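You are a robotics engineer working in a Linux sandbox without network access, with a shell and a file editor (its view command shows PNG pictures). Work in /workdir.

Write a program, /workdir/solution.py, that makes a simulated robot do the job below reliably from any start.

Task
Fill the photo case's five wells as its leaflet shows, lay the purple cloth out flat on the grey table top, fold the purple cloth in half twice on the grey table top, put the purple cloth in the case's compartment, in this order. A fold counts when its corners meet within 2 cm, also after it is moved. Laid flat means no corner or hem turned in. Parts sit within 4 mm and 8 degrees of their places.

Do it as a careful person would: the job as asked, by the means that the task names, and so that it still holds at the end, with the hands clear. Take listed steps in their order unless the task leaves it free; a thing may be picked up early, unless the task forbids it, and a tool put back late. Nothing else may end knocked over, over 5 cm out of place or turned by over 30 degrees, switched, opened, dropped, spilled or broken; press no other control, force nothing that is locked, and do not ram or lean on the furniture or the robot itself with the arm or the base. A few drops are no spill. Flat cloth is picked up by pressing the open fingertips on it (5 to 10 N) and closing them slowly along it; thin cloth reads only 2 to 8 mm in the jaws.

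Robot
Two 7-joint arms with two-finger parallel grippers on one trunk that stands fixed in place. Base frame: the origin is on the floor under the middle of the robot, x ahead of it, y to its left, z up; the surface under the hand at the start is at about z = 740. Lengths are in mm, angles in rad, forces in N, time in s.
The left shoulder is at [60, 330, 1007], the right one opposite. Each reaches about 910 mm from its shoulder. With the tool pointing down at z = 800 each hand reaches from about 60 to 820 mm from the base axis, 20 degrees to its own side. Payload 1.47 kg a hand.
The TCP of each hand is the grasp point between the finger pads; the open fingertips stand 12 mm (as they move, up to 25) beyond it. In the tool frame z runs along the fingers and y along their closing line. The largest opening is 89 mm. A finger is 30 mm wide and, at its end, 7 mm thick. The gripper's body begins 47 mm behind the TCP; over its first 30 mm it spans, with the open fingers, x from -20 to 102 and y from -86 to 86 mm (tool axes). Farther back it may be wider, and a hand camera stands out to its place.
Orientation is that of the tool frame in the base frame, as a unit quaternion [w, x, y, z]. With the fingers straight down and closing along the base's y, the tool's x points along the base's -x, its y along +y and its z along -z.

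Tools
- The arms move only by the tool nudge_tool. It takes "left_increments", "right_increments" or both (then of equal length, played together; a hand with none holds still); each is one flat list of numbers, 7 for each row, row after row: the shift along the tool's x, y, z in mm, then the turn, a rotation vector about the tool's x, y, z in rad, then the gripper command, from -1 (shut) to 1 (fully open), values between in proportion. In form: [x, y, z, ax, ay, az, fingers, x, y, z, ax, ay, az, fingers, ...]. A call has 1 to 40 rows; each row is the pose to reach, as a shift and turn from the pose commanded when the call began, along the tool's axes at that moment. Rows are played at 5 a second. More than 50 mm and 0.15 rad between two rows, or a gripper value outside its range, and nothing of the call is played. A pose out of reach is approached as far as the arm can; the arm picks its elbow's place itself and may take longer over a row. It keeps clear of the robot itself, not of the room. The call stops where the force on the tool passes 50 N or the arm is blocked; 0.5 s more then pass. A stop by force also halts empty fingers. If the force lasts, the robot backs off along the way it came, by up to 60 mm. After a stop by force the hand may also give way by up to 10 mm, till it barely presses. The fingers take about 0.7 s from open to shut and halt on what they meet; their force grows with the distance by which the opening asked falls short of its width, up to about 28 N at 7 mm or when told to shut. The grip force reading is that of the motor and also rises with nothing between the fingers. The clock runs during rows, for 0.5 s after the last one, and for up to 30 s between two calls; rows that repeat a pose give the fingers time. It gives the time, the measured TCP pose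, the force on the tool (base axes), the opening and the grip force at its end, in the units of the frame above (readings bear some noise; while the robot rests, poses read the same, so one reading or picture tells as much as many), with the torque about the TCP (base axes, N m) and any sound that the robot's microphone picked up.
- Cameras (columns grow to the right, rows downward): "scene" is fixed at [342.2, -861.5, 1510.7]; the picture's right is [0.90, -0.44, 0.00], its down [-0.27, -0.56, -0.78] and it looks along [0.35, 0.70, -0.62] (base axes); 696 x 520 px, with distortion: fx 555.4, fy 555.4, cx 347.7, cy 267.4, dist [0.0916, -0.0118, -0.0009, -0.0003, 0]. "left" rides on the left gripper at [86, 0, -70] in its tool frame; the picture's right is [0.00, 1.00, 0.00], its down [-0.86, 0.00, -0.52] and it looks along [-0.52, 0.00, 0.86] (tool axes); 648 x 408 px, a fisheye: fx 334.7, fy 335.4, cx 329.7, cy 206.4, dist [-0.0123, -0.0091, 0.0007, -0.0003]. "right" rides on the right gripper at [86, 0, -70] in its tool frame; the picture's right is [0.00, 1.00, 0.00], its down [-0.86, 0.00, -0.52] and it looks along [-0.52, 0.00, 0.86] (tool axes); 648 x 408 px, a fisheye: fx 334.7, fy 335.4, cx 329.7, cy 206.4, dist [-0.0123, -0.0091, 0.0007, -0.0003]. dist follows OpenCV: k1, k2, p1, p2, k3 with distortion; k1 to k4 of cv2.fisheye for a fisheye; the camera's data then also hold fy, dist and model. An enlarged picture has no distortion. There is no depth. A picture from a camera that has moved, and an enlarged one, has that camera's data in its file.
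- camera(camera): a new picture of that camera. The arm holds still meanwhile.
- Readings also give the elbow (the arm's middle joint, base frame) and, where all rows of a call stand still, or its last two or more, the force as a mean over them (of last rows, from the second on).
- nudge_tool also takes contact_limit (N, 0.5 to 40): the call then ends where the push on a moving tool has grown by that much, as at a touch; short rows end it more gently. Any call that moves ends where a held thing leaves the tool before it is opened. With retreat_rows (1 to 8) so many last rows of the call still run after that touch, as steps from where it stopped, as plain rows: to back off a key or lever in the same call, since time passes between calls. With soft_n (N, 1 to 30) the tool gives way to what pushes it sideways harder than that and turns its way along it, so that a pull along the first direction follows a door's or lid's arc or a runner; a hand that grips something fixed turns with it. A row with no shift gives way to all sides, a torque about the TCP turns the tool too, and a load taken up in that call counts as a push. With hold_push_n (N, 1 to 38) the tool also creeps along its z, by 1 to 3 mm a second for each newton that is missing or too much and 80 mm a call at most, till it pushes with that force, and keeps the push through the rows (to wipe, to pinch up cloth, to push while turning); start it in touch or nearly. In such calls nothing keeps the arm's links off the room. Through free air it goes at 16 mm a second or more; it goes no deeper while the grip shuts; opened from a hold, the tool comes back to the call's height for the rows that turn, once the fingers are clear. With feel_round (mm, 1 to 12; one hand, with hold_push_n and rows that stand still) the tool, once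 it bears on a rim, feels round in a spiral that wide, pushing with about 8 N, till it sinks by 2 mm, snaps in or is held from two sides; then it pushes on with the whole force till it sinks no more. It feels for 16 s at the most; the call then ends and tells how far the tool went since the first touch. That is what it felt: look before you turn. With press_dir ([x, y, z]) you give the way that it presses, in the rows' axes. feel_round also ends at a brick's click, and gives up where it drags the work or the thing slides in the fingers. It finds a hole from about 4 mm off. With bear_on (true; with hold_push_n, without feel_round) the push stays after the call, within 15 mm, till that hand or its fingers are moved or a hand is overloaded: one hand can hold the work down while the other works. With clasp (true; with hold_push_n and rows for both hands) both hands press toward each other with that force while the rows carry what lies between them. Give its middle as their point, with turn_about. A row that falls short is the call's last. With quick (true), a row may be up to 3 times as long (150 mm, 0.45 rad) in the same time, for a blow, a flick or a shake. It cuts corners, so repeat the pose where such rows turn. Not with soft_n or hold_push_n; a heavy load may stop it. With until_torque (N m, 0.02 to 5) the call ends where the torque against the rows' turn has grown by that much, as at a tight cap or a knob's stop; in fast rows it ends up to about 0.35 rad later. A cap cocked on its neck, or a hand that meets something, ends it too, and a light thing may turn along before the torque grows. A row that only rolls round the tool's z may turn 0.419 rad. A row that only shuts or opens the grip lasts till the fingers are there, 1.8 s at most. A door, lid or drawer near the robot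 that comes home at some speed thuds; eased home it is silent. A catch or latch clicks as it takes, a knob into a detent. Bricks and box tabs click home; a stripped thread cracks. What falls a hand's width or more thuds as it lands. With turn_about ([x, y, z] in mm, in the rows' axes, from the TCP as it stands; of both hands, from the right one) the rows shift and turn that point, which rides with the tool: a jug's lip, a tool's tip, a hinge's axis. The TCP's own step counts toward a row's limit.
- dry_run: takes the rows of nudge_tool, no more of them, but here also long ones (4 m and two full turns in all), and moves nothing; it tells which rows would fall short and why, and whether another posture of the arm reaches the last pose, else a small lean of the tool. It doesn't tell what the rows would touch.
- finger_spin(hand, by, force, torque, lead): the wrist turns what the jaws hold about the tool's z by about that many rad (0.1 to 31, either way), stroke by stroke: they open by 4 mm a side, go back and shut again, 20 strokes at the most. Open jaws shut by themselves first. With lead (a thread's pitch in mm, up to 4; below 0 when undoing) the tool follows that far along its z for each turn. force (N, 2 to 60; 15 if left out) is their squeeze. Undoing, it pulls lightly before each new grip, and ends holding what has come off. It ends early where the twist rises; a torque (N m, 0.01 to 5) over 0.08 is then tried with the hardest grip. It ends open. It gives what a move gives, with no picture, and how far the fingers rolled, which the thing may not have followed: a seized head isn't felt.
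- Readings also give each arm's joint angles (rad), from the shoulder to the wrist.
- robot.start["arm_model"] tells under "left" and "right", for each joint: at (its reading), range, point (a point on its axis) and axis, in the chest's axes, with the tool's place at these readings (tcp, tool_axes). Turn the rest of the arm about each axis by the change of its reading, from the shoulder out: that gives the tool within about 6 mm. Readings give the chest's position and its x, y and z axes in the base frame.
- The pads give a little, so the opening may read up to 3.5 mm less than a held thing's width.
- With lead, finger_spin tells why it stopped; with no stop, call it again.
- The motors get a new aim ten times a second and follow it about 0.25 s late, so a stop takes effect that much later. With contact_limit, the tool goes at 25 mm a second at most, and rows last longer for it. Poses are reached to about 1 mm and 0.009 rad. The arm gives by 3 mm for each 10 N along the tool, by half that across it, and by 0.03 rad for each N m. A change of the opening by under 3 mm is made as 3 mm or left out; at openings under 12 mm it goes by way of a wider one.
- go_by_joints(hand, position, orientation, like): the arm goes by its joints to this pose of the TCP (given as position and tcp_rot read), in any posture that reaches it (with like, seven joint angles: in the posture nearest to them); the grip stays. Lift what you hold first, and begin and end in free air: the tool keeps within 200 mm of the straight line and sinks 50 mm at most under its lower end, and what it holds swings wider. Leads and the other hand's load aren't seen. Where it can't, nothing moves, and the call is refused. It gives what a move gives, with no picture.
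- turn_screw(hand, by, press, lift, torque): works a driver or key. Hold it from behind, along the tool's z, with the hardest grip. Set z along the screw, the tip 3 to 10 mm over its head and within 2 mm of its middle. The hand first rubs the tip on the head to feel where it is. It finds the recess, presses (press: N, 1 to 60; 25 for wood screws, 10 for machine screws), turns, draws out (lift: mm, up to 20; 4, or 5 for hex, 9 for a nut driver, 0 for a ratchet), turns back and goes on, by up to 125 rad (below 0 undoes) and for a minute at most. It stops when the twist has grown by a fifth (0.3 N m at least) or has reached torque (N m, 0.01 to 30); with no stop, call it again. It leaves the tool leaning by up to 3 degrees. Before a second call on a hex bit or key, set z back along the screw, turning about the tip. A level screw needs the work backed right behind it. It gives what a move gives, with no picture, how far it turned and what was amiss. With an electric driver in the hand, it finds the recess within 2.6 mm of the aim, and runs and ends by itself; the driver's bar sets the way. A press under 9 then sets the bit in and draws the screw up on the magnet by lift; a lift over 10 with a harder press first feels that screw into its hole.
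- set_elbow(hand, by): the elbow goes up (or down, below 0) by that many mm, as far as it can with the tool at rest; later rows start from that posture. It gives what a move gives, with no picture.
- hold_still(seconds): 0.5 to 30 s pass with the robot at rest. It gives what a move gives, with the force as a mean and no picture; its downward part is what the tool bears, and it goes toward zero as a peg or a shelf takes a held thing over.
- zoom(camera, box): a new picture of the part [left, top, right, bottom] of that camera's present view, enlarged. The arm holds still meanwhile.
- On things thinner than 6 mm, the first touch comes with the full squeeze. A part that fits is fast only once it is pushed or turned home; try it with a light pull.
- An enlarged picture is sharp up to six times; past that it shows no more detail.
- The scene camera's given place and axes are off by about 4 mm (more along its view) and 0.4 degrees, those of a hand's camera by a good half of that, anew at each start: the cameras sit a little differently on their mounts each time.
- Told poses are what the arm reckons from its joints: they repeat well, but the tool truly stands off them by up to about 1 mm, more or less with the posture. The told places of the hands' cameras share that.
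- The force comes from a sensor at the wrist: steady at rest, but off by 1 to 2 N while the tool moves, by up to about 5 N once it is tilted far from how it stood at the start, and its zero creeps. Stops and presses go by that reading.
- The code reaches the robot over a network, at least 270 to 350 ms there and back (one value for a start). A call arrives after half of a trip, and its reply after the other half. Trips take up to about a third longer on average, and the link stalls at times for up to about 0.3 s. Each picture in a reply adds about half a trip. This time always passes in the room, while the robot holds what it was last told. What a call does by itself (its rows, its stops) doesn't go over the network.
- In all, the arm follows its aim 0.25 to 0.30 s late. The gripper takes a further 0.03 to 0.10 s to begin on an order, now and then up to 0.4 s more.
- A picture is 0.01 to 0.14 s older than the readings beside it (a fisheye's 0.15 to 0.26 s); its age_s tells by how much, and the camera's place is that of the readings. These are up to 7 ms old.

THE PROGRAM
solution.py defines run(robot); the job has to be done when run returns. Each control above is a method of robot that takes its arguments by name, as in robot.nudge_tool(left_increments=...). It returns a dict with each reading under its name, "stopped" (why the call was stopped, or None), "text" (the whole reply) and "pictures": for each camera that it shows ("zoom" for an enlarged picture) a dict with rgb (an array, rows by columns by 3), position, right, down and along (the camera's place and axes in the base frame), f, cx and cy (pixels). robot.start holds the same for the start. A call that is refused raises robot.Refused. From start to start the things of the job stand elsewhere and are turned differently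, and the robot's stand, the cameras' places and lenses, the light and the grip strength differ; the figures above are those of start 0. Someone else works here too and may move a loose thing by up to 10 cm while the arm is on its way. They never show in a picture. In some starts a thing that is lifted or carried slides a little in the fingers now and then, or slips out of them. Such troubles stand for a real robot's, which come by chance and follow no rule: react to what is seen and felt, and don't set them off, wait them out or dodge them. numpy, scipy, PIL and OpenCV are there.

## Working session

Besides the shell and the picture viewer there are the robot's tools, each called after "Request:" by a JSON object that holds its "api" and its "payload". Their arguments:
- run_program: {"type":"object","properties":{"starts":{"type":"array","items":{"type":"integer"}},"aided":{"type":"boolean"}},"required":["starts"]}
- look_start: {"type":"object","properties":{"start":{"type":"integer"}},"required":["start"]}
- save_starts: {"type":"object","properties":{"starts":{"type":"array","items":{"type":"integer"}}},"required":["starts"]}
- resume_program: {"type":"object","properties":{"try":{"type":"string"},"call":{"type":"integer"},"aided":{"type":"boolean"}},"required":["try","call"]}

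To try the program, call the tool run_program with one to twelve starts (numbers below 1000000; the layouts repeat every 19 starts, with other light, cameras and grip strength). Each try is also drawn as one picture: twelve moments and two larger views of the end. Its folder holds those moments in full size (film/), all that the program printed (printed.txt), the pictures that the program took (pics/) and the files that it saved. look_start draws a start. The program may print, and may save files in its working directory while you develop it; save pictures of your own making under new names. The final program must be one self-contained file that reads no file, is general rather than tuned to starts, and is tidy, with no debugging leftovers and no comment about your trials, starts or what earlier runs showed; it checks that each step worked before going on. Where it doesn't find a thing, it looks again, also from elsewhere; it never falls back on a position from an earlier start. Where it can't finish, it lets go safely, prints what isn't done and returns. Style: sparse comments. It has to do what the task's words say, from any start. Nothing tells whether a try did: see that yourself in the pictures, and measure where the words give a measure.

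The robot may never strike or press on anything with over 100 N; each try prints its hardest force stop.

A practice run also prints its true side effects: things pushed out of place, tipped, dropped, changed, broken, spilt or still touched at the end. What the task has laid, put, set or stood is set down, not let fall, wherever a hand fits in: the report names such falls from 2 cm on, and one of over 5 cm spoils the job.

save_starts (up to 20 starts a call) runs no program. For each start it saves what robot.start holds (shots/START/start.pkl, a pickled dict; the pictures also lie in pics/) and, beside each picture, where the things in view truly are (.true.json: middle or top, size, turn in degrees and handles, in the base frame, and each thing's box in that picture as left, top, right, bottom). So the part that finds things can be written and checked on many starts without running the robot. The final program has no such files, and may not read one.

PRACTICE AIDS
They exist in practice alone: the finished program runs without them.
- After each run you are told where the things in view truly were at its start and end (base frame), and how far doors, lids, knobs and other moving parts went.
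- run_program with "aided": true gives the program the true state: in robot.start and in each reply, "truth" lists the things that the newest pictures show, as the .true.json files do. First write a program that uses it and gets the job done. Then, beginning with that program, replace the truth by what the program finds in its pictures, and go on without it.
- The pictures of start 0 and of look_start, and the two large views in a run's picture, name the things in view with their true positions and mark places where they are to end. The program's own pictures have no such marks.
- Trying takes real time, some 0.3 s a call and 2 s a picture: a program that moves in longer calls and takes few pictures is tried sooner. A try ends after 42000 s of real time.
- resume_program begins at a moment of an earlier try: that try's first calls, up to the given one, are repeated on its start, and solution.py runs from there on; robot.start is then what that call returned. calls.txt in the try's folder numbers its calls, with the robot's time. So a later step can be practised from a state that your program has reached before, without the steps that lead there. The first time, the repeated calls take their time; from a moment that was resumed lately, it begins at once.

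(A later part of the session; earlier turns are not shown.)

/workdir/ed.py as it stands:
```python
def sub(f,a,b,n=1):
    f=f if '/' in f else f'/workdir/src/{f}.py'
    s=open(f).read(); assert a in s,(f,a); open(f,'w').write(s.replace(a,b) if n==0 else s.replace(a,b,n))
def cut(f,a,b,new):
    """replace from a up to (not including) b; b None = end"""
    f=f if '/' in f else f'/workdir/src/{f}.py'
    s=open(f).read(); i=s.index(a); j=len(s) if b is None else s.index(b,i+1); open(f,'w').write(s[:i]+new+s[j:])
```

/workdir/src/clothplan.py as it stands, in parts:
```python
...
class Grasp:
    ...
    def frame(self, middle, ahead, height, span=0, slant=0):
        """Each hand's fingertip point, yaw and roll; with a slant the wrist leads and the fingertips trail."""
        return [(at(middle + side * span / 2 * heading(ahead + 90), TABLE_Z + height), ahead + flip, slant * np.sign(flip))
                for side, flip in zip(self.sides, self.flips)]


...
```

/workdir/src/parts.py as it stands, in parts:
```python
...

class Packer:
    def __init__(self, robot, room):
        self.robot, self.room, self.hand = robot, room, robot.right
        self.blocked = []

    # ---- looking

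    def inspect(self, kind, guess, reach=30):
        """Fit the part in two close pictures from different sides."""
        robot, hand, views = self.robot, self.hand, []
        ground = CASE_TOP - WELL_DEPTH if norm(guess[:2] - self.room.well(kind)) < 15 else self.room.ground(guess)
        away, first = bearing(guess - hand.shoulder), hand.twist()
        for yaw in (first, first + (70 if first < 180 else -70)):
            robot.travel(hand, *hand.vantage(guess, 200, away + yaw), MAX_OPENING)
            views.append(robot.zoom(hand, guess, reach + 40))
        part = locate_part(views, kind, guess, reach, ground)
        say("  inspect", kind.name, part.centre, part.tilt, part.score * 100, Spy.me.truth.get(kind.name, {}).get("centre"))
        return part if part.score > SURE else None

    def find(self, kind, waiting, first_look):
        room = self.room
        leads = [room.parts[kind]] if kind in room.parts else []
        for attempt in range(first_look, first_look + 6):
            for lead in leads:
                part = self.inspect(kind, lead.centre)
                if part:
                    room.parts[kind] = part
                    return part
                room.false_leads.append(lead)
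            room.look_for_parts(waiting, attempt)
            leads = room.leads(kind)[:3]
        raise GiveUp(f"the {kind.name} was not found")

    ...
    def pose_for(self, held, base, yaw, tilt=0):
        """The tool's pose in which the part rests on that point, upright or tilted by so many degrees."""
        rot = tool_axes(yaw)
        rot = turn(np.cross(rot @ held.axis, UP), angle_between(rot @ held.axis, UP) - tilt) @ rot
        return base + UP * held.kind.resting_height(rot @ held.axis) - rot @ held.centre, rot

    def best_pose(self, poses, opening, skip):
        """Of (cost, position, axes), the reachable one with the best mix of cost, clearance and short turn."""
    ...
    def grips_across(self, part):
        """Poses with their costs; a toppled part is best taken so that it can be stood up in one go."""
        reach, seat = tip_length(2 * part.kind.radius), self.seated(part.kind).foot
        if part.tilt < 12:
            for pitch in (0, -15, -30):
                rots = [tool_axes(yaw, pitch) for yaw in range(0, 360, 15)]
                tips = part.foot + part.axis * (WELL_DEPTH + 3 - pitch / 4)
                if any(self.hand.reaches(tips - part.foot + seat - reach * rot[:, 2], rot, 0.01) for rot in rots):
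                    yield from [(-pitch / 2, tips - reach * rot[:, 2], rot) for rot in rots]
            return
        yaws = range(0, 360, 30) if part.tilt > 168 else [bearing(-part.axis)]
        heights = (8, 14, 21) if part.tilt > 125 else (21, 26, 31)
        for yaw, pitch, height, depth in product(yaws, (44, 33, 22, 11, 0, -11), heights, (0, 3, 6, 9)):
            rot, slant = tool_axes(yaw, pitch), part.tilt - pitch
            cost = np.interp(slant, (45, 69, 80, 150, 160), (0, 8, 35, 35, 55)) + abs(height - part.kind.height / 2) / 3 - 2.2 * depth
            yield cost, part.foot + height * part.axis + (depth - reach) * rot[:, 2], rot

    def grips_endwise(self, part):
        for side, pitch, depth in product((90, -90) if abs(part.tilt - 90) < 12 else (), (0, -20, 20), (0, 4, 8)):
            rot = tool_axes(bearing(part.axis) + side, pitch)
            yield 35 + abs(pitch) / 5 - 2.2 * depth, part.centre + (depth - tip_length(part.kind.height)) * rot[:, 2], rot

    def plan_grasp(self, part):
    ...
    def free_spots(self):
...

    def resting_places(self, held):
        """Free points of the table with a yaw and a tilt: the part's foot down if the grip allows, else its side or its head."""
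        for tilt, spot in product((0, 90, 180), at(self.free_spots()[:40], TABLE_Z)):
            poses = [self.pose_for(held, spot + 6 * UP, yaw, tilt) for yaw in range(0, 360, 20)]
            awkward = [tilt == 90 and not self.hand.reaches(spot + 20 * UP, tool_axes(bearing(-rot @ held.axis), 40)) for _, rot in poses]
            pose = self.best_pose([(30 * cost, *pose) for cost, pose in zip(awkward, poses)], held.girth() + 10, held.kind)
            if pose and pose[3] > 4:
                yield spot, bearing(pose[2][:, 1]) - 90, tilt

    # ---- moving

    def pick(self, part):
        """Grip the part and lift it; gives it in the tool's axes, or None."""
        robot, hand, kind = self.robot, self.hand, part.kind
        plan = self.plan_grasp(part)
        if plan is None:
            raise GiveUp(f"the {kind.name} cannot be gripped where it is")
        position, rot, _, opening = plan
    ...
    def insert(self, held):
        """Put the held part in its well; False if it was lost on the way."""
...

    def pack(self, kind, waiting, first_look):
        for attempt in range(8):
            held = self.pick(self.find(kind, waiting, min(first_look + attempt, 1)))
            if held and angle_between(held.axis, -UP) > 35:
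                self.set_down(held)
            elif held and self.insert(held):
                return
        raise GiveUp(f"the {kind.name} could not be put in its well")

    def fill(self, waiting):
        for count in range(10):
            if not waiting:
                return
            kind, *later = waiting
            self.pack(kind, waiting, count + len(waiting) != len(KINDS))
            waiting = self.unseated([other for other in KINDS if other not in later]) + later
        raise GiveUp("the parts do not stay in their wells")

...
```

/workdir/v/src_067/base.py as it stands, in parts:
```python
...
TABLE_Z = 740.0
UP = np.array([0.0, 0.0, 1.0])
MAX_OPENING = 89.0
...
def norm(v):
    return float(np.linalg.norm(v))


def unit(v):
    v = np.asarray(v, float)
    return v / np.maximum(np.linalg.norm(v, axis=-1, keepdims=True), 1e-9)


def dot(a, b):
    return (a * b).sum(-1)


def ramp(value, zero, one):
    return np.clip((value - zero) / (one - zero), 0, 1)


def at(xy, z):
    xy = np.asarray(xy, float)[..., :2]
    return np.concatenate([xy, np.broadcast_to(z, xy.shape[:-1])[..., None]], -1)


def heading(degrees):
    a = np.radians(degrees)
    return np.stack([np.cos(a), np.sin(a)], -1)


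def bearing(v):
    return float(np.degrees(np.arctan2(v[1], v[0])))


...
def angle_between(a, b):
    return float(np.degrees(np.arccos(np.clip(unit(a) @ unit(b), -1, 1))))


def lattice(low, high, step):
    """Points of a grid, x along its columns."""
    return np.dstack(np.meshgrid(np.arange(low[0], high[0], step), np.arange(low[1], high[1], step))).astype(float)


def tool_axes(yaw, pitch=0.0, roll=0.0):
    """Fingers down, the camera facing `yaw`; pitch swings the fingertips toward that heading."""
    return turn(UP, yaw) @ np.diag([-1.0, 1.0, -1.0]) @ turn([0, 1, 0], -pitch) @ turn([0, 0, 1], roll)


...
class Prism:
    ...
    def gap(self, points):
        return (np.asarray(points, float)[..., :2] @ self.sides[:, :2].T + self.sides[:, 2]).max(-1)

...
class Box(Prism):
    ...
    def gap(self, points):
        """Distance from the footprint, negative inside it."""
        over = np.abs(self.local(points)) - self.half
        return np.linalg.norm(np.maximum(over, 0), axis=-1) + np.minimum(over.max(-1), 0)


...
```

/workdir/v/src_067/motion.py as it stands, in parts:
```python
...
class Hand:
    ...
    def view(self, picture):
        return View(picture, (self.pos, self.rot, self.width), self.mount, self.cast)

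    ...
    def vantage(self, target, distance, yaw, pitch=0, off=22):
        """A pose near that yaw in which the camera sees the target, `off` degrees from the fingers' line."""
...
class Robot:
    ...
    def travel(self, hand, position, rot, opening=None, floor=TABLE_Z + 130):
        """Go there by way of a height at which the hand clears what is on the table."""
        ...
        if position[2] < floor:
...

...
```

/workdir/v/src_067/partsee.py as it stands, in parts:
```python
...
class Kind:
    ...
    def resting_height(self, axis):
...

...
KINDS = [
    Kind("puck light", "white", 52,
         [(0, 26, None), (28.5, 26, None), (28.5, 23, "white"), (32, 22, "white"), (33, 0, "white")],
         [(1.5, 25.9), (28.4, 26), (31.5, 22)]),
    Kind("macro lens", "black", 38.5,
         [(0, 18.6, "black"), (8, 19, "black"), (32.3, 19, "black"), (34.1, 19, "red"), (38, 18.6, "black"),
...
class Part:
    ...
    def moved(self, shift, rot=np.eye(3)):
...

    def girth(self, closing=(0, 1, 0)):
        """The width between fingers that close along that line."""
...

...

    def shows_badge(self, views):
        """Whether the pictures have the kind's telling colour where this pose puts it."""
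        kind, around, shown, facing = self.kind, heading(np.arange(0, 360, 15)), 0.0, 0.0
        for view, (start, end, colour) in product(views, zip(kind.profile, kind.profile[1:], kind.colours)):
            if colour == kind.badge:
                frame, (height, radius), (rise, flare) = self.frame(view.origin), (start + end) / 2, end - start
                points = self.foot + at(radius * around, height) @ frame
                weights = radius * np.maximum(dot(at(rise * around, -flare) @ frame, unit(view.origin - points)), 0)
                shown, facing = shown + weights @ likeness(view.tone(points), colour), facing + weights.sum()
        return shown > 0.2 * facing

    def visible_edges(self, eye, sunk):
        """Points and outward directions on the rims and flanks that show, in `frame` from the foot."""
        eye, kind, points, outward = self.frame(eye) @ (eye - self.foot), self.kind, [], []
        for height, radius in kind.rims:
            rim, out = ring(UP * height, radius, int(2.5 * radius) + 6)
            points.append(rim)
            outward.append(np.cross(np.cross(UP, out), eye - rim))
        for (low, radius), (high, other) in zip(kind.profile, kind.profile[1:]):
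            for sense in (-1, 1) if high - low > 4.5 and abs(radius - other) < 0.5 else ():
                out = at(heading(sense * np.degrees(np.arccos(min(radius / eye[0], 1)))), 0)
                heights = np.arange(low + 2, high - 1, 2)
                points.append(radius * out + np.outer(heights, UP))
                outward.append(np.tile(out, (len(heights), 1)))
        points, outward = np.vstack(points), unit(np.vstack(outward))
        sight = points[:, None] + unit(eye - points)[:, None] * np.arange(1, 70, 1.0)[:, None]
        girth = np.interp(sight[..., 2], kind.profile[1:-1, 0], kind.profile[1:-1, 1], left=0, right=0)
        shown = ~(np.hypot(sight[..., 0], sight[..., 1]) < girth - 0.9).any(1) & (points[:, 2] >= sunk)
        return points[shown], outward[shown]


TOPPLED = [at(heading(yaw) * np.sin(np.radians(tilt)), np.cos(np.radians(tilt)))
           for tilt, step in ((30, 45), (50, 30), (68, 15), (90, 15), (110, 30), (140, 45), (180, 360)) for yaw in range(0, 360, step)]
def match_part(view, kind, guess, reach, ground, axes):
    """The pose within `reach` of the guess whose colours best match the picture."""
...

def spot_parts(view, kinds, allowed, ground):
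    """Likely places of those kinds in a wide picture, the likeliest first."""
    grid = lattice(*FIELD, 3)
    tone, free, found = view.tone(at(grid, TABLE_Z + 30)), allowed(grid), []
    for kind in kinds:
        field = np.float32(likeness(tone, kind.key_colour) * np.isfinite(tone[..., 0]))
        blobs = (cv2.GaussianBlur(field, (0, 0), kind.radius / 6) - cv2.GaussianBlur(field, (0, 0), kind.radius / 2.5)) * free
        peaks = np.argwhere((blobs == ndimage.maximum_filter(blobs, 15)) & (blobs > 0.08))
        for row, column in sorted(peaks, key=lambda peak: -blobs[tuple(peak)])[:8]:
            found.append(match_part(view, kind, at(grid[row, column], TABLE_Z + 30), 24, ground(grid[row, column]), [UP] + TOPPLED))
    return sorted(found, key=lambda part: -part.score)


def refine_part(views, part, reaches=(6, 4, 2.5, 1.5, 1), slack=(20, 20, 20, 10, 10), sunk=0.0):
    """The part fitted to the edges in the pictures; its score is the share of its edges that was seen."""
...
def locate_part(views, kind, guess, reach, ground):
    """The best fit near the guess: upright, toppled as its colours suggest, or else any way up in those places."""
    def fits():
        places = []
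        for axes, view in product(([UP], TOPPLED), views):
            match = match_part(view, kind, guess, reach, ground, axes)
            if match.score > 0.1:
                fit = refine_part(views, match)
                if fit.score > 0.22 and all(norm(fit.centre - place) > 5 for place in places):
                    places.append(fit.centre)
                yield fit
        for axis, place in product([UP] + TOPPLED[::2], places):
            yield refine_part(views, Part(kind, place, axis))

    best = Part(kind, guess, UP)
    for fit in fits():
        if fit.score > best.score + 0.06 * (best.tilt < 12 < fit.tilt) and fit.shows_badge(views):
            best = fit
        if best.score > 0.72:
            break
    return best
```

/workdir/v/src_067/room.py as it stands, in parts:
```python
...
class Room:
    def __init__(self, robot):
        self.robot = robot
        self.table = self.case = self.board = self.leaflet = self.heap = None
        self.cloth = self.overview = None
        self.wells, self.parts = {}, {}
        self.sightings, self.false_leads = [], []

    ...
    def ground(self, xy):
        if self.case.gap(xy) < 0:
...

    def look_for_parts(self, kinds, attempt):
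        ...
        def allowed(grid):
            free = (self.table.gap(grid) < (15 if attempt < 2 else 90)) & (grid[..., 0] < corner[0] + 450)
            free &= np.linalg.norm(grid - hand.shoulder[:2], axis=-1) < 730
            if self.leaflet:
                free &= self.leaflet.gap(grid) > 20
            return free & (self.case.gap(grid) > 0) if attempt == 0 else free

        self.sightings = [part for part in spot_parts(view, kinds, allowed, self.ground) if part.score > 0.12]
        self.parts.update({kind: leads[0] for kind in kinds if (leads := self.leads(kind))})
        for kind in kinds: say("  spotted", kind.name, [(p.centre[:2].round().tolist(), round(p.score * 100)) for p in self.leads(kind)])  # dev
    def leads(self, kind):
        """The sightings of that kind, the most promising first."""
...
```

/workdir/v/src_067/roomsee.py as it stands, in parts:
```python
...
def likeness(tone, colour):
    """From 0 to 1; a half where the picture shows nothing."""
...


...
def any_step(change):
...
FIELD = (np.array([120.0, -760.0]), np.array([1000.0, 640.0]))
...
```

```bash
cd /workdir && cat > v/p83.py <<'EOF'
import sys; sys.path.insert(0,'/workdir')
from ed import *
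# puck's foot chamfer, hidden badge
sub('partsee','''         [(0, 26, None), (28.5, 26, None), (28.5, 23, "white"), (32, 22, "white"), (33, 0, "white")],
         [(1.5, 25.9), (28.4, 26), (31.5, 22)]),''','''         [(0, 24.5, None), (1.5, 26, None), (28.5, 26, None), (28.5, 23, "white"), (32, 22, "white"), (33, 0, "white")],
         [(0, 24.6), (1.5, 25.9), (28.4, 26), (31.5, 22)]),''')
sub('partsee','''    def shows_badge(self, views):
        """Whether the pictures have the kind's telling colour where this pose puts it."""''','''    def credit(self, views):
        """The score if the kind's telling colour shows where this pose puts it, less if that side is hidden, else nil."""''')
sub('partsee','''        return shown > 0.2 * facing
''','''        return self.score - 0.15 if facing < 1 else self.score * (shown > 0.2 * facing)
''')
sub('partsee','''        for axis, place in product([UP] + TOPPLED[::2], places):
            yield refine_part(views, Part(kind, place, axis))
''','''        for axis in [UP, -UP] + TOPPLED[::2]:
            for place in places or [at(guess, ground + kind.resting_height(axis))]:
                yield refine_part(views, Part(kind, place, axis))
''')
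sub('partsee','''        if fit.score > best.score + 0.06 * (best.tilt < 12 < fit.tilt) and fit.shows_badge(views):
''','''        fit.score = fit.credit(views)
        if fit.score > best.score + 0.06 * (best.tilt < 12 < fit.tilt):
''')
sub('partsee','''def spot_parts(view, kinds, allowed, ground):
    """Likely places of those kinds in a wide picture, the likeliest first."""
    grid = lattice(*FIELD, 3)
    tone, free, found = view.tone(at(grid, TABLE_Z + 30)), allowed(grid), []
    for kind in kinds:
        field = np.float32(likeness(tone, kind.key_colour) * np.isfinite(tone[..., 0]))
        blobs = (cv2.GaussianBlur(field, (0, 0), kind.radius / 6) - cv2.GaussianBlur(field, (0, 0), kind.radius / 2.5)) * free
        peaks = np.argwhere((blobs == ndimage.maximum_filter(blobs, 15)) & (blobs > 0.08))
        for row, column in sorted(peaks, key=lambda peak: -blobs[tuple(peak)])[:8]:
            found.append(match_part(view, kind, at(grid[row, column], TABLE_Z + 30), 24, ground(grid[row, column]), [UP] + TOPPLED))
    return sorted(found, key=lambda part: -part.score)
''','''def spot_parts(view, earlier, kinds, allowed, ground):
    """Likely places of those kinds in a wide picture; for the first also what has changed since an earlier picture."""
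    grid = lattice(*FIELD, 3)
    free, found = allowed(grid), []

    def blobs(field, radius):
        strength = free * (cv2.GaussianBlur(field, (0, 0), radius / 6) - cv2.GaussianBlur(field, (0, 0), radius / 2.5))
        peaks = (strength == ndimage.maximum_filter(strength, 15)) & (strength > 0.08)
        return grid[peaks][np.argsort(-strength[peaks])]

    tone = view.tone(at(grid, TABLE_Z + 30))
    for kind in kinds:
        for xy in blobs(np.float32(likeness(tone, kind.key_colour) * np.isfinite(tone[..., 0])), kind.radius)[:8]:
            found.append(match_part(view, kind, at(xy, TABLE_Z + 30), 24, ground(xy), [UP] + TOPPLED))
    if earlier:
        change = np.nan_to_num(any_step(view.tone(at(grid, TABLE_Z + 18)) - earlier.tone(at(grid, TABLE_Z + 18))))
        found += [Part(kinds[0], at(xy, TABLE_Z + 18), UP, 0.3) for xy in blobs(np.float32(ramp(change, 0.05, 0.2)), kinds[0].radius)[:4]]
    return [part for part in found if part.score > 0.12]
''')
sub('room','''        self.cloth = self.overview = None
''','''        self.cloth = self.overview = self.first_look = None
''')
sub('room','''(15 if attempt < 2 else 90))''','''(0 if attempt < 2 else 90))''')
sub('room','''            return free & (self.case.gap(grid) > 0) if attempt == 0 else free

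        self.sightings = [part for part in spot_parts(view, kinds, allowed, self.ground) if part.score > 0.12]
''','''            return free if self.first_look else free & (self.case.gap(grid) > 0)

        self.sightings = spot_parts(view, None if attempt % 4 else self.first_look, kinds, allowed, self.ground)
        self.first_look = self.first_look or view
''')
sub('parts','''        for yaw in (first, first + (70 if first < 180 else -70)):
            robot.travel(hand, *hand.vantage(guess, 200, away + yaw), MAX_OPENING)
''','''        try:
            poses = [hand.vantage(guess, 200, away + yaw) for yaw in (first, first + (70 if first < 180 else -70))]
        except GiveUp:
            return None
        for pose in poses:
            robot.travel(hand, *pose, MAX_OPENING)
''')
sub('parts','def find(self, kind, waiting, first_look):','def find(self, kind, waiting):')
sub('parts','for attempt in range(first_look, first_look + 6):','for attempt in range(7):')
sub('parts','leads = room.leads(kind)[:3]','leads = room.leads(kind)[:4]')
sub('parts','def pack(self, kind, waiting, first_look):\n        for attempt in range(8):\n            held = self.pick(self.find(kind, waiting, min(first_look + attempt, 1)))\n            if held and angle_between(held.axis, -UP) > 35:',
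 'def pack(self, kind, waiting):\n        for _ in range(8):\n            held = self.pick(self.find(kind, waiting))\n            if held and not -35 < upright_pitch(held.axis) < 15:')
sub('parts','        for count in range(10):','        for _ in range(10):')
sub('parts','self.pack(kind, waiting, count + len(waiting) != len(KINDS))','self.pack(kind, waiting)')
sub('parts','''class Packer:
''','''def upright_pitch(axis):
    """The pitch at which the tool holds a part upright, given the part's axis in the tool's axes."""
    return bearing([-axis[2], -axis[0]]) if abs(axis[1]) < 0.7 else 180.0


class Packer:
''')
cut('parts','        yaws = range(0, 360, 30) if part.tilt > 168','    def grips_endwise','''        yaws = range(0, 360, 45) if part.tilt > 168 else bearing(part.axis) + np.array([0, 180])
        heights = (8, 14, 21) if part.tilt > 125 else (21, 26, 31)
        for yaw, pitch, height, depth in product(yaws, range(44, -67, -11), heights, (0, 3, 6, 9)):
            rot = tool_axes(yaw, pitch)
            tips = part.foot + height * part.axis + depth * rot[:, 2]
            cost = np.interp(upright_pitch(rot.T @ part.axis), (-160, -150, -80, -69, -45, 15, 35, 42, 125, 132),
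                             (55, 35, 35, 8, 0, 0, 8, 35, 35, 55))
            if tips[2] - 15 * abs(rot[2, 0]) > TABLE_Z - 3:
                yield cost + abs(height - part.kind.height / 2) / 3 - 2.2 * depth, tips - reach * rot[:, 2], rot

''')
cut('parts','    def resting_places','    # ---- moving','''    def resting_places(self, held):
        """Free points of the table with a yaw and a tilt: the part's foot down if the grip allows, else its side or its head."""
        def can_be_stood_up(part):
            plan = self.plan_grasp(part)
            return plan and -72 < upright_pitch(plan[1].T @ part.axis) < 36

        for tilt, spot in product((0, 90, 180), at(self.free_spots()[:40], TABLE_Z)):
            for sector in range(0, 360, 90 if tilt == 90 else 360):
                yaws = range(sector, sector + (90 if tilt == 90 else 360), 18)
                pose = self.best_pose([(0, *self.pose_for(held, spot + 6 * UP, yaw, tilt)) for yaw in yaws], held.girth() + 10, held.kind)
                if pose and pose[3] > 4 and (tilt != 90 or can_be_stood_up(held.moved(pose[1] - 6 * UP, pose[2]))):
                    yield spot, bearing(pose[2][:, 1]) - 90, tilt

''')
EOF
python3 v/p83.py && sed -n '/def pose_for/,/def best_pose/p' src/parts.py && grep -n 'shows_badge\|first_look' src/*.py; ls v/*.py | tr '\n' ' '
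```

```text
    def pose_for(self, held, base, yaw, tilt=0):
        """The tool's pose in which the part rests on that point, upright or tilted by so many degrees."""
        rot = tool_axes(yaw)
        rot = turn(np.cross(rot @ held.axis, UP), angle_between(rot @ held.axis, UP) - tilt) @ rot
        return base + UP * held.kind.resting_height(rot @ held.axis) - rot @ held.centre, rot

    def best_pose(self, poses, opening, skip):
src/room.py:12:        self.cloth = self.overview = self.first_look = None
src/room.py:109:            return free if self.first_look else free & (self.case.gap(grid) > 0)
src/room.py:111:        self.sightings = spot_parts(view, None if attempt % 4 else self.first_look, kinds, allowed, self.ground)
src/room.py:112:        self.first_look = self.first_look or view
v/bites.py v/case.py v/case2.py v/cloth_dev.py v/cloth_old.py v/clothsee_old.py v/curls.py v/draw19.py v/e49.py v/e50.py v/e51.py v/e52.py v/e56.py v/e59.py v/f1crop.py v/f1stat.py v/f1tuck.py v/feat.py v/feat2.py v/fold1_exp.py v/fold2_exp.py v/fold_dev.py v/gap.py v/hang.py v/head.py v/heap.py v/insp.py v/insp2.py v/lens1.py v/lens2.py v/loops.py v/map2.py v/mid1_exp.py v/mid2_exp.py v/motion_old.py v/notch.py v/p1.py v/p2.py v/p20.py v/p3.py v/p4.py v/p5.py v/p53.py v/p60.py v/p61.py v/p62.py v/p63.py v/p64.py v/p65.py v/p66.py v/p67.py v/p68.py v/p69.py v/p70.py v/p71.py v/p72.py v/p73.py v/p74.py v/p75.py v/p76.py v/p77.py v/p78.py v/p79.py v/p80.py v/p81.py v/p82.py v/p83.py v/pack.py v/pack2.py v/parts_dev.py v/pick.py v/pinch2_exp.py v/prot.py v/puck1.py v/scoops.py v/sheen.py v/slips.py v/t10.py v/t11.py v/t12.py v/t13.py v/t14.py v/t20.py v/tr_exp.py v/x_63.py v/x_64.py v/x_65.py v/x_66.py v/x_bite.py v/x_cloth.py v/x_drop.py v/x_flip.py v/x_loop.py v/x_ta.py 
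```

```bash
cd /workdir && cat > v/p84.py <<'EOF'
import sys; sys.path.insert(0,'/workdir')
from ed import *
cut('partsee','        kind, around, shown, facing = self.kind','    def visible_edges','''        kind, around, shown, facing, whole = self.kind, heading(np.arange(0, 360, 15)), 0.0, 0.0, 0.0
        for view, (start, end, colour) in product(views, zip(kind.profile, kind.profile[1:], kind.colours)):
            if colour == kind.badge:
                frame, (height, radius), (rise, flare) = self.frame(view.origin), (start + end) / 2, end - start
                points = self.foot + at(radius * around, height) @ frame
                weights = radius * np.maximum(dot(at(rise * around, -flare) @ frame, unit(view.origin - points)), 0)
                shown += weights @ likeness(view.tone(points), colour)
                facing, whole = facing + weights.sum(), whole + radius * norm(end - start) * len(around)
        return self.score - 0.15 if facing < 0.04 * whole else self.score * (shown > 0.2 * facing)

''')
EOF
python3 v/p84.py && (timeout 550 ./py v/insp2.py 'runs/067*' 2>&1 | cut -c1-150 | tail -120)
```

```text
T lens 067_188 59 old 90 82 new 89 81 z 760 err 2 90 black:97/1081 red:99/45 blue:0/0
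T lens 067_188 78 old 89 81 new 89 80 z 759 err 2 90 black:100/1038 red:99/46 blue:0/0
T lens 067_188 117 old 1 71 new 1 73 z 772 err 2 0 black:91/499 red:97/14 blue:78/517
T head 067_188 139 old 54 83 new 54 83 z 780 err 1 55 blue:93/652 black:94/194
T lens 067_188 178 old 7 70 new 7 69 z 771 err 0 0 black:87/425 red:66/9 blue:79/538
T pot 067_188 186 old 88 66 new 88 65 z 757 err 2 89 cream:91/688 green:97/208
T pot 067_188 203 old 0 89 new 0 89 z 758 err 1 0 cream:66/173 green:99/670
T pot 067_188 221 old 94 53 new 94 53 z 760 err 2 94 cream:75/607 green:43/335
T pot 067_188 238 old 3 70 new 3 71 z 760 err 2 3 cream:0/217 green:93/663
T head 067_188 280 old 3 59 new 2 63 z 781 err 2 0 blue:70/334 black:92/353
T light 067_189 33 old 19 78 new 19 74 z 777 err 2 20 white:70/1469
F lens 067_189 65 old 60 59 new 59 43 z 753 err 28 63 black:96/978 red:36/48 blue:0/59
T light 067_190 32 old 0 84 new 0 77 z 782 err 1 0 white:42/1378
T lens 067_190 52 old 3 63 new 2 62 z 767 err 2 0 black:91/481 red:35/13 blue:83/522
T lens 067_190 70 old 90 81 new 90 81 z 758 err 2 90 black:99/1105 red:100/44 blue:0/0
T lens 067_190 88 old 90 73 new 90 73 z 759 err 0 90 black:100/960 red:100/47 blue:0/82
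T lens 067_190 105 old 6 66 new 6 66 z 758 err 2 0 black:100/433 red:89/10 blue:58/535
T head 067_190 147 old 3 60 new 3 60 z 778 err 2 0 blue:72/331 black:93/353
F pot 067_190 163 old 0 0 new 162 48 z 753 err 76 89 cream:0/705 green:0/30
T pot 067_190 169 old 89 77 new 89 76 z 756 err 1 89 cream:92/696 green:98/206
T spray 067_190 233 old 89 83 new 89 83 z 750 err 2 90 yellow:94/703 white:75/188
T light 067_191 55 old 90 67 new 90 67 z 767 err 1 90 white:49/370
T lens 067_191 110 old 0 71 new 0 71 z 768 err 1 0 black:80/506 red:43/14 blue:87/515
T lens 067_191 130 old 178 74 new 178 75 z 759 err 1 180 black:96/1012 red:29/11 blue:0/0
T lens 067_191 147 old 93 61 new 93 60 z 758 err 2 90 black:100/965 red:72/47 blue:0/72
T lens 067_191 186 old 5 66 new 5 66 z 773 err 3 0 black:91/468 red:92/12 blue:76/525
T lens 067_191 212 old 5 66 new 6 63 z 773 err 3 0 black:92/471 red:91/12 blue:76/524
T pot 067_191 216 old 0 92 new 0 91 z 767 err 1 0 cream:64/184 green:98/668
T pot 067_191 228 old 52 90 new 52 91 z 777 err 2 52 cream:89/317 green:100/631
T lens 067_191 267 old 6 64 new 6 64 z 772 err 3 0 black:92/440 red:93/10 blue:74/533
T lens 067_191 311 old 6 62 new 6 63 z 772 err 3 0 black:93/435 red:89/10 blue:75/534
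T light 067_192 38 old 90 74 new 89 73 z 772 err 1 90 white:30/300
T light 067_192 56 old 20 63 new 11 64 z 763 err 7 0 white:94/1575
T light 067_192 67 old 6 52 new 0 77 z 756 err 1 0 white:73/1473
T lens 067_192 87 old 0 78 new 0 78 z 768 err 1 0 black:75/499 red:48/14 blue:84/518
T lens 067_192 121 old 179 66 new 179 68 z 759 err 1 180 black:72/1019 red:20/12 blue:0/0
T lens 067_192 138 old 92 58 new 91 57 z 758 err 1 90 black:99/965 red:100/47 blue:0/92
T lens 067_192 155 old 5 61 new 5 62 z 759 err 1 0 black:98/439 red:89/10 blue:56/534
T lens 067_192 177 old 3 65 new 3 63 z 771 err 0 0 black:88/468 red:85/12 blue:80/527
T lens 067_192 203 old 3 70 new 3 72 z 772 err 1 0 black:86/463 red:94/12 blue:83/528
T pot 067_192 219 old 52 73 new 52 74 z 776 err 1 52 cream:97/570 green:100/390
T spray 067_192 263 old 66 85 new 66 84 z 762 err 0 67 yellow:97/696 white:77/191
T light 067_193 33 old 20 74 new 20 68 z 776 err 2 20 white:95/1254
T lens 067_193 101 old 178 66 new 178 66 z 759 err 1 180 black:72/1011 red:22/11 blue:0/0
T lens 067_193 118 old 91 64 new 91 63 z 760 err 2 90 black:96/964 red:100/47 blue:1/94
T lens 067_193 159 old 7 68 new 6 70 z 772 err 2 0 black:81/434 red:94/10 blue:86/535
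T head 067_193 163 old 0 87 new 0 86 z 777 err 1 0 blue:83/451 black:46/327
T head 067_193 181 old 92 53 new 89 84 z 755 err 2 90 blue:100/674 black:92/149
T head 067_193 198 old 91 77 new 91 79 z 755 err 0 90 blue:99/715 black:95/200
T head 067_193 216 old 89 83 new 89 82 z 755 err 1 90 blue:99/677 black:84/145
T head 067_193 233 old 89 83 new 89 82 z 755 err 2 90 blue:99/678 black:87/142
T head 067_193 250 old 89 84 new 89 83 z 755 err 1 90 blue:99/678 black:88/142
T head 067_193 267 old 89 82 new 89 83 z 754 err 1 90 blue:100/678 black:88/144
T head 067_193 284 old 89 80 new 89 80 z 754 err 1 90 blue:100/678 black:88/143
T light 067_195 21 old 0 78 new 0 78 z 765 err 1 0 white:96/1458
T lens 067_195 59 old 89 76 new 89 76 z 759 err 0 90 black:94/1031 red:99/46 blue:0/0
T lens 067_195 76 old 91 71 new 91 70 z 758 err 1 90 black:93/961 red:97/47 blue:0/76
T lens 067_195 115 old 9 70 new 9 71 z 772 err 2 0 black:81/399 red:66/8 blue:84/543
T head 067_195 131 old 64 80 new 64 81 z 780 err 1 65 blue:96/636 black:83/192
T lens 067_195 170 old 8 67 new 8 68 z 771 err 2 0 black:78/409 red:76/9 blue:83/540
T pot 067_195 192 old 90 75 new 90 74 z 758 err 2 89 cream:90/679 green:90/228
T light 067_196 32 old 22 78 new 22 72 z 777 err 1 22 white:33/1217
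T lens 067_196 53 old 8 62 new 9 61 z 768 err 2 0 black:92/397 red:41/8 blue:42/544
T lens 067_196 82 old 2 65 new 1 72 z 759 err 1 0 black:100/469 red:90/12 blue:33/527
T lens 067_196 104 old 5 67 new 5 67 z 771 err 1 0 black:92/440 red:93/10 blue:63/535
T lens 067_196 137 old 6 67 new 6 67 z 772 err 1 0 black:90/430 red:74/10 blue:63/537
T pot 067_196 159 old 89 70 new 90 70 z 758 err 2 89 cream:94/709 green:97/205
T pot 067_196 169 old 85 76 new 85 75 z 757 err 1 89 cream:87/795 green:95/189
T pot 067_196 186 old 90 77 new 89 77 z 757 err 1 89 cream:93/704 green:96/206
T lens 067_196 226 old 5 67 new 5 68 z 771 err 1 0 black:89/442 red:93/10 blue:63/534
T spray 067_196 230 old 0 90 new 0 89 z 781 err 1 0 yellow:89/324 white:64/187
T spray 067_196 248 old 101 84 new 102 82 z 754 err 0 103 yellow:97/715 white:77/178
T lens 067_196 287 old 5 67 new 6 67 z 771 err 1 0 black:90/435 red:90/10 blue:64/536
T light 067_197 39 old 4 45 new 174 63 z 758 err 1 174 white:0/0
T light 067_197 58 old 5 48 new 174 62 z 758 err 1 174 white:0/1
T light 067_198 39 old 90 81 new 90 73 z 767 err 2 90 white:75/157
T lens 067_198 77 old 0 73 new 0 72 z 768 err 1 0 black:88/504 red:75/14 blue:88/517
T lens 067_198 95 old 89 78 new 89 77 z 760 err 2 90 black:95/1030 red:99/46 blue:0/2
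T lens 067_198 134 old 8 67 new 8 67 z 772 err 1 0 black:79/427 red:77/10 blue:91/537
T head 067_198 138 old 57 82 new 57 83 z 767 err 2 58 blue:97/649 black:87/185
T head 067_198 167 old 52 86 new 52 85 z 779 err 2 52 blue:98/683 black:91/150
T head 067_198 185 old 0 85 new 0 85 z 768 err 2 0 blue:80/353 black:100/351
T lens 067_198 207 old 6 69 new 6 68 z 772 err 2 0 black:86/441 red:91/10 blue:91/534
T pot 067_198 223 old 54 76 new 54 76 z 777 err 3 54 cream:98/538 green:96/430
T lens 067_198 262 old 8 67 new 8 66 z 772 err 1 0 black:82/421 red:73/9 blue:90/539
T spray 067_198 266 old 65 78 new 65 80 z 762 err 1 66 yellow:97/703 white:84/191
T lens 067_198 317 old 6 66 new 6 66 z 771 err 1 0 black:85/449 red:87/11 blue:92/532
```

```bash
cd /workdir && for s in 194 197 199 188; do echo == $s; grep -n -E 'camera|DROP|spotted' runs/067_start$s/log.txt | cut -c1-170 | head -24; done
```

```text
== 194
2:[2] camera {camera: left} real=1.3/4
3:[3] camera {camera: right} real=1.8/6
7:[6] zoom {camera: right, box: [195.0, 23.0, 461.0, 284.0]} real=1.1/13
9:[8] zoom {camera: right, box: [197.0, 19.0, 464.0, 281.0]} real=1.2/16
11:[10] zoom {camera: right, box: [197.0, 20.0, 464.0, 283.0]} real=1.0/20
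13:[12] zoom {camera: right, box: [196.0, 19.0, 464.0, 282.0]} real=1.2/24
15:[14] zoom {camera: right, box: [195.0, 20.0, 462.0, 283.0]} real=1.1/27
19:[17] camera {camera: right} real=1.2/34
20:  spotted puck light [([529.0, -389.0], 68), ([416.0, -315.0], 51), ([233.0, -52.0], 45), ([342.0, -308.0], 44), ([230.0, -382.0], 44), ([270.0, -432.0], 41), ([329.0,
21:  spotted macro lens [([278.0, -373.0], 44), ([195.0, -127.0], 42), ([188.0, -44.0], 41), ([193.0, -391.0], 40), ([193.0, -174.0], 36), ([344.0, -372.0], 13)]
22:  spotted ball head [([337.0, -388.0], 19), ([284.0, -368.0], 33)]
23:  spotted putty pot [([455.0, -386.0], 71)]
24:  spotted lens spray [([376.0, -308.0], 66), ([376.0, -309.0], 65)]
26:[19] zoom {camera: right, box: [216.0, 45.0, 442.0, 268.0]} real=1.4/44
28:[21] zoom {camera: right, box: [217.0, 48.0, 442.0, 271.0]} real=1.3/48
33:[24] zoom {camera: right, box: [210.0, 147.0, 453.0, 385.0]} real=1.2/54
40:DROP puck light [482.4, -263.9] 4.0
42:[31] zoom {camera: right, box: [217.0, 47.0, 443.0, 270.0]} real=1.1/69
44:[33] zoom {camera: right, box: [217.0, 47.0, 443.0, 270.0]} real=2.0/73
47:[35] camera {camera: right} real=1.1/76
48:  spotted puck light [([640.0, -432.0], 40), ([236.0, -355.0], 36), ([603.0, -434.0], 34), ([304.0, -434.0], 34), ([480.0, -306.0], 33), ([238.0, 115.0], 28), ([528.0,
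49:  spotted macro lens [([280.0, -375.0], 47), ([195.0, -369.0], 42), ([484.0, -262.0], 38), ([390.0, -148.0], 67), ([384.0, -215.0], 54), ([413.0, -88.0], 52), ([445.0,
50:  spotted ball head [([349.0, -369.0], 33), ([284.0, -370.0], 40)]
51:  spotted putty pot [([454.0, -385.0], 67)]
== 197
2:[2] camera {camera: left} real=1.4/4
3:[3] camera {camera: right} real=1.4/6
7:[6] zoom {camera: right, box: [197.0, 22.0, 463.0, 284.0]} real=1.1/12
9:[8] zoom {camera: right, box: [195.0, 18.0, 462.0, 281.0]} real=1.2/15
11:[10] zoom {camera: right, box: [197.0, 21.0, 464.0, 284.0]} real=1.0/19
13:[12] zoom {camera: right, box: [195.0, 20.0, 463.0, 283.0]} real=2.1/24
15:[14] zoom {camera: right, box: [196.0, 21.0, 462.0, 284.0]} real=1.0/27
19:[17] camera {camera: right} real=1.2/34
20:  spotted puck light [([520.0, -401.0], 58), ([235.0, -52.0], 44), ([232.0, -99.0], 41), ([229.0, -383.0], 39), ([395.0, -431.0], 37), ([326.0, -306.0], 35), ([297.0, 
21:  spotted macro lens [([275.0, -394.0], 52), ([196.0, -128.0], 42), ([189.0, -62.0], 42), ([193.0, -175.0], 39), ([193.0, -247.0], 39), ([191.0, -394.0], 38), ([194.0,
22:  spotted ball head [([269.0, -397.0], 45), ([334.0, -382.0], 23), ([438.0, -429.0], 15)]
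23:  spotted putty pot [([438.0, -417.0], 73)]
24:  spotted lens spray [([409.0, -365.0], 66)]
26:[19] zoom {camera: right, box: [216.0, 45.0, 443.0, 269.0]} real=1.6/45
28:[21] zoom {camera: right, box: [217.0, 48.0, 443.0, 271.0]} real=1.3/49
33:[24] zoom {camera: right, box: [207.0, 146.0, 451.0, 385.0]} real=1.2/55
40:DROP puck light [434.8, -289.6] 11.9
42:[31] zoom {camera: right, box: [218.0, 48.0, 444.0, 271.0]} real=1.7/69
44:[33] zoom {camera: right, box: [217.0, 47.0, 442.0, 270.0]} real=1.8/73
47:[35] camera {camera: right} real=1.0/78
48:  spotted puck light [([468.0, -309.0], 59), ([634.0, -430.0], 36), ([412.0, 58.0], 35), ([235.0, -370.0], 35), ([282.0, 89.0], 30), ([626.0, -18.0], 29), ([614.0, -13
49:  spotted macro lens [([282.0, -387.0], 55), ([339.0, -373.0], 51), ([197.0, -42.0], 38), ([357.0, -203.0], 67), ([404.0, -251.0], 58), ([325.0, -145.0], 51), ([396.0,
50:  spotted ball head [([338.0, -374.0], 47), ([280.0, -385.0], 38)]
51:  spotted putty pot [([438.0, -417.0], 69)]
== 199
3:[3] camera {camera: left} real=2.2/9
4:[4] camera {camera: right} real=1.6/11
8:[7] zoom {camera: right, box: [197.0, 20.0, 464.0, 282.0]} real=1.6/18
10:[9] zoom {camera: right, box: [196.0, 20.0, 463.0, 283.0]} real=1.1/22
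12:[11] zoom {camera: right, box: [196.0, 21.0, 463.0, 283.0]} real=1.5/26
14:[13] zoom {camera: right, box: [196.0, 20.0, 463.0, 282.0]} real=1.1/30
16:[15] zoom {camera: right, box: [196.0, 20.0, 463.0, 283.0]} real=1.6/33
19:[17] camera {camera: right} real=1.4/40
20:  spotted puck light [([522.0, -524.0], 72), ([236.0, -200.0], 38), ([383.0, -452.0], 37), ([232.0, -377.0], 37), ([371.0, -585.0], 35), ([324.0, -586.0], 30), ([278.0
21:  spotted macro lens [([282.0, -497.0], 50), ([189.0, -427.0], 41), ([188.0, -191.0], 38), ([332.0, -531.0], 19)]
22:  spotted ball head [([346.0, -508.0], 27), ([292.0, -486.0], 29)]
23:  spotted putty pot [([448.0, -524.0], 69)]
24:  spotted lens spray [([354.0, -453.0], 68)]
26:[19] zoom {camera: right, box: [216.0, 47.0, 441.0, 270.0]} real=1.4/48
28:[21] zoom {camera: right, box: [216.0, 48.0, 442.0, 271.0]} real=1.2/52
33:[24] zoom {camera: right, box: [209.0, 147.0, 453.0, 386.0]} real=1.2/58
40:DROP puck light [428.2, -411.4] 1.1
42:[31] zoom {camera: right, box: [217.0, 48.0, 442.0, 270.0]} real=1.2/72
44:[33] zoom {camera: right, box: [218.0, 48.0, 444.0, 270.0]} real=1.6/76
47:[35] camera {camera: right} real=1.1/80
48:  spotted puck light [([243.0, -201.0], 37), ([644.0, -583.0], 36), ([237.0, -371.0], 34), ([303.0, -582.0], 32), ([484.0, -588.0], 30), ([370.0, -585.0], 29), ([232.0
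49:  spotted macro lens [([283.0, -498.0], 53), ([197.0, -206.0], 39), ([196.0, -39.0], 34), ([311.0, -335.0], 59), ([314.0, -269.0], 56), ([321.0, -401.0], 50), ([346.0,
50:  spotted ball head [([345.0, -514.0], 39), ([283.0, -492.0], 35)]
51:  spotted putty pot [([451.0, -524.0], 57)]
== 188
2:[2] camera {camera: left} real=1.4/4
3:[3] camera {camera: right} real=1.2/5
7:[6] zoom {camera: right, box: [196.0, 22.0, 463.0, 284.0]} real=1.1/12
9:[8] zoom {camera: right, box: [197.0, 21.0, 465.0, 284.0]} real=0.9/14
11:[10] zoom {camera: right, box: [195.0, 21.0, 462.0, 283.0]} real=1.1/19
13:[12] zoom {camera: right, box: [196.0, 20.0, 463.0, 282.0]} real=1.8/23
15:[14] zoom {camera: right, box: [195.0, 21.0, 463.0, 284.0]} real=1.0/26
18:[16] camera {camera: right} real=1.6/32
19:  spotted puck light [([578.0, -291.0], 64), ([281.0, -5.0], 22), ([281.0, -300.0], 22), ([402.0, -384.0], 20), ([465.0, -379.0], 20), ([324.0, -382.0], 19), ([330.0, 
20:  spotted macro lens [([324.0, -322.0], 62), ([389.0, -322.0], 49), ([238.0, 12.0], 33), ([244.0, -149.0], 26), ([629.0, -415.0], 16), ([593.0, -382.0], 15), ([443.0, 
21:  spotted ball head [([321.0, -323.0], 52), ([385.0, -324.0], 46)]
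22:  spotted putty pot [([441.0, -262.0], 61)]
23:  spotted lens spray [([471.0, -341.0], 64)]
25:[18] zoom {camera: right, box: [216.0, 49.0, 441.0, 273.0]} real=1.3/42
27:[20] zoom {camera: right, box: [217.0, 48.0, 443.0, 271.0]} real=1.0/46
32:[23] zoom {camera: right, box: [208.0, 146.0, 452.0, 385.0]} real=1.1/51
37:[27] zoom {camera: right, box: [209.0, 147.0, 451.0, 384.0]} real=1.2/61
39:[28] zoom {camera: right, box: [251.0, 71.0, 410.0, 227.0]} real=1.5/63
47:[34] zoom {camera: right, box: [197.0, 20.0, 463.0, 282.0]} real=1.5/94
49:[36] zoom {camera: right, box: [197.0, 20.0, 464.0, 283.0]} real=1.5/98
52:[38] zoom {camera: right, box: [217.0, 48.0, 443.0, 271.0]} real=1.0/101
54:[40] zoom {camera: right, box: [217.0, 48.0, 442.0, 270.0]} real=1.4/105
59:[43] zoom {camera: right, box: [208.0, 148.0, 453.0, 387.0]} real=1.3/111
66:DROP macro lens [396.6, -184.8] 5.6
```

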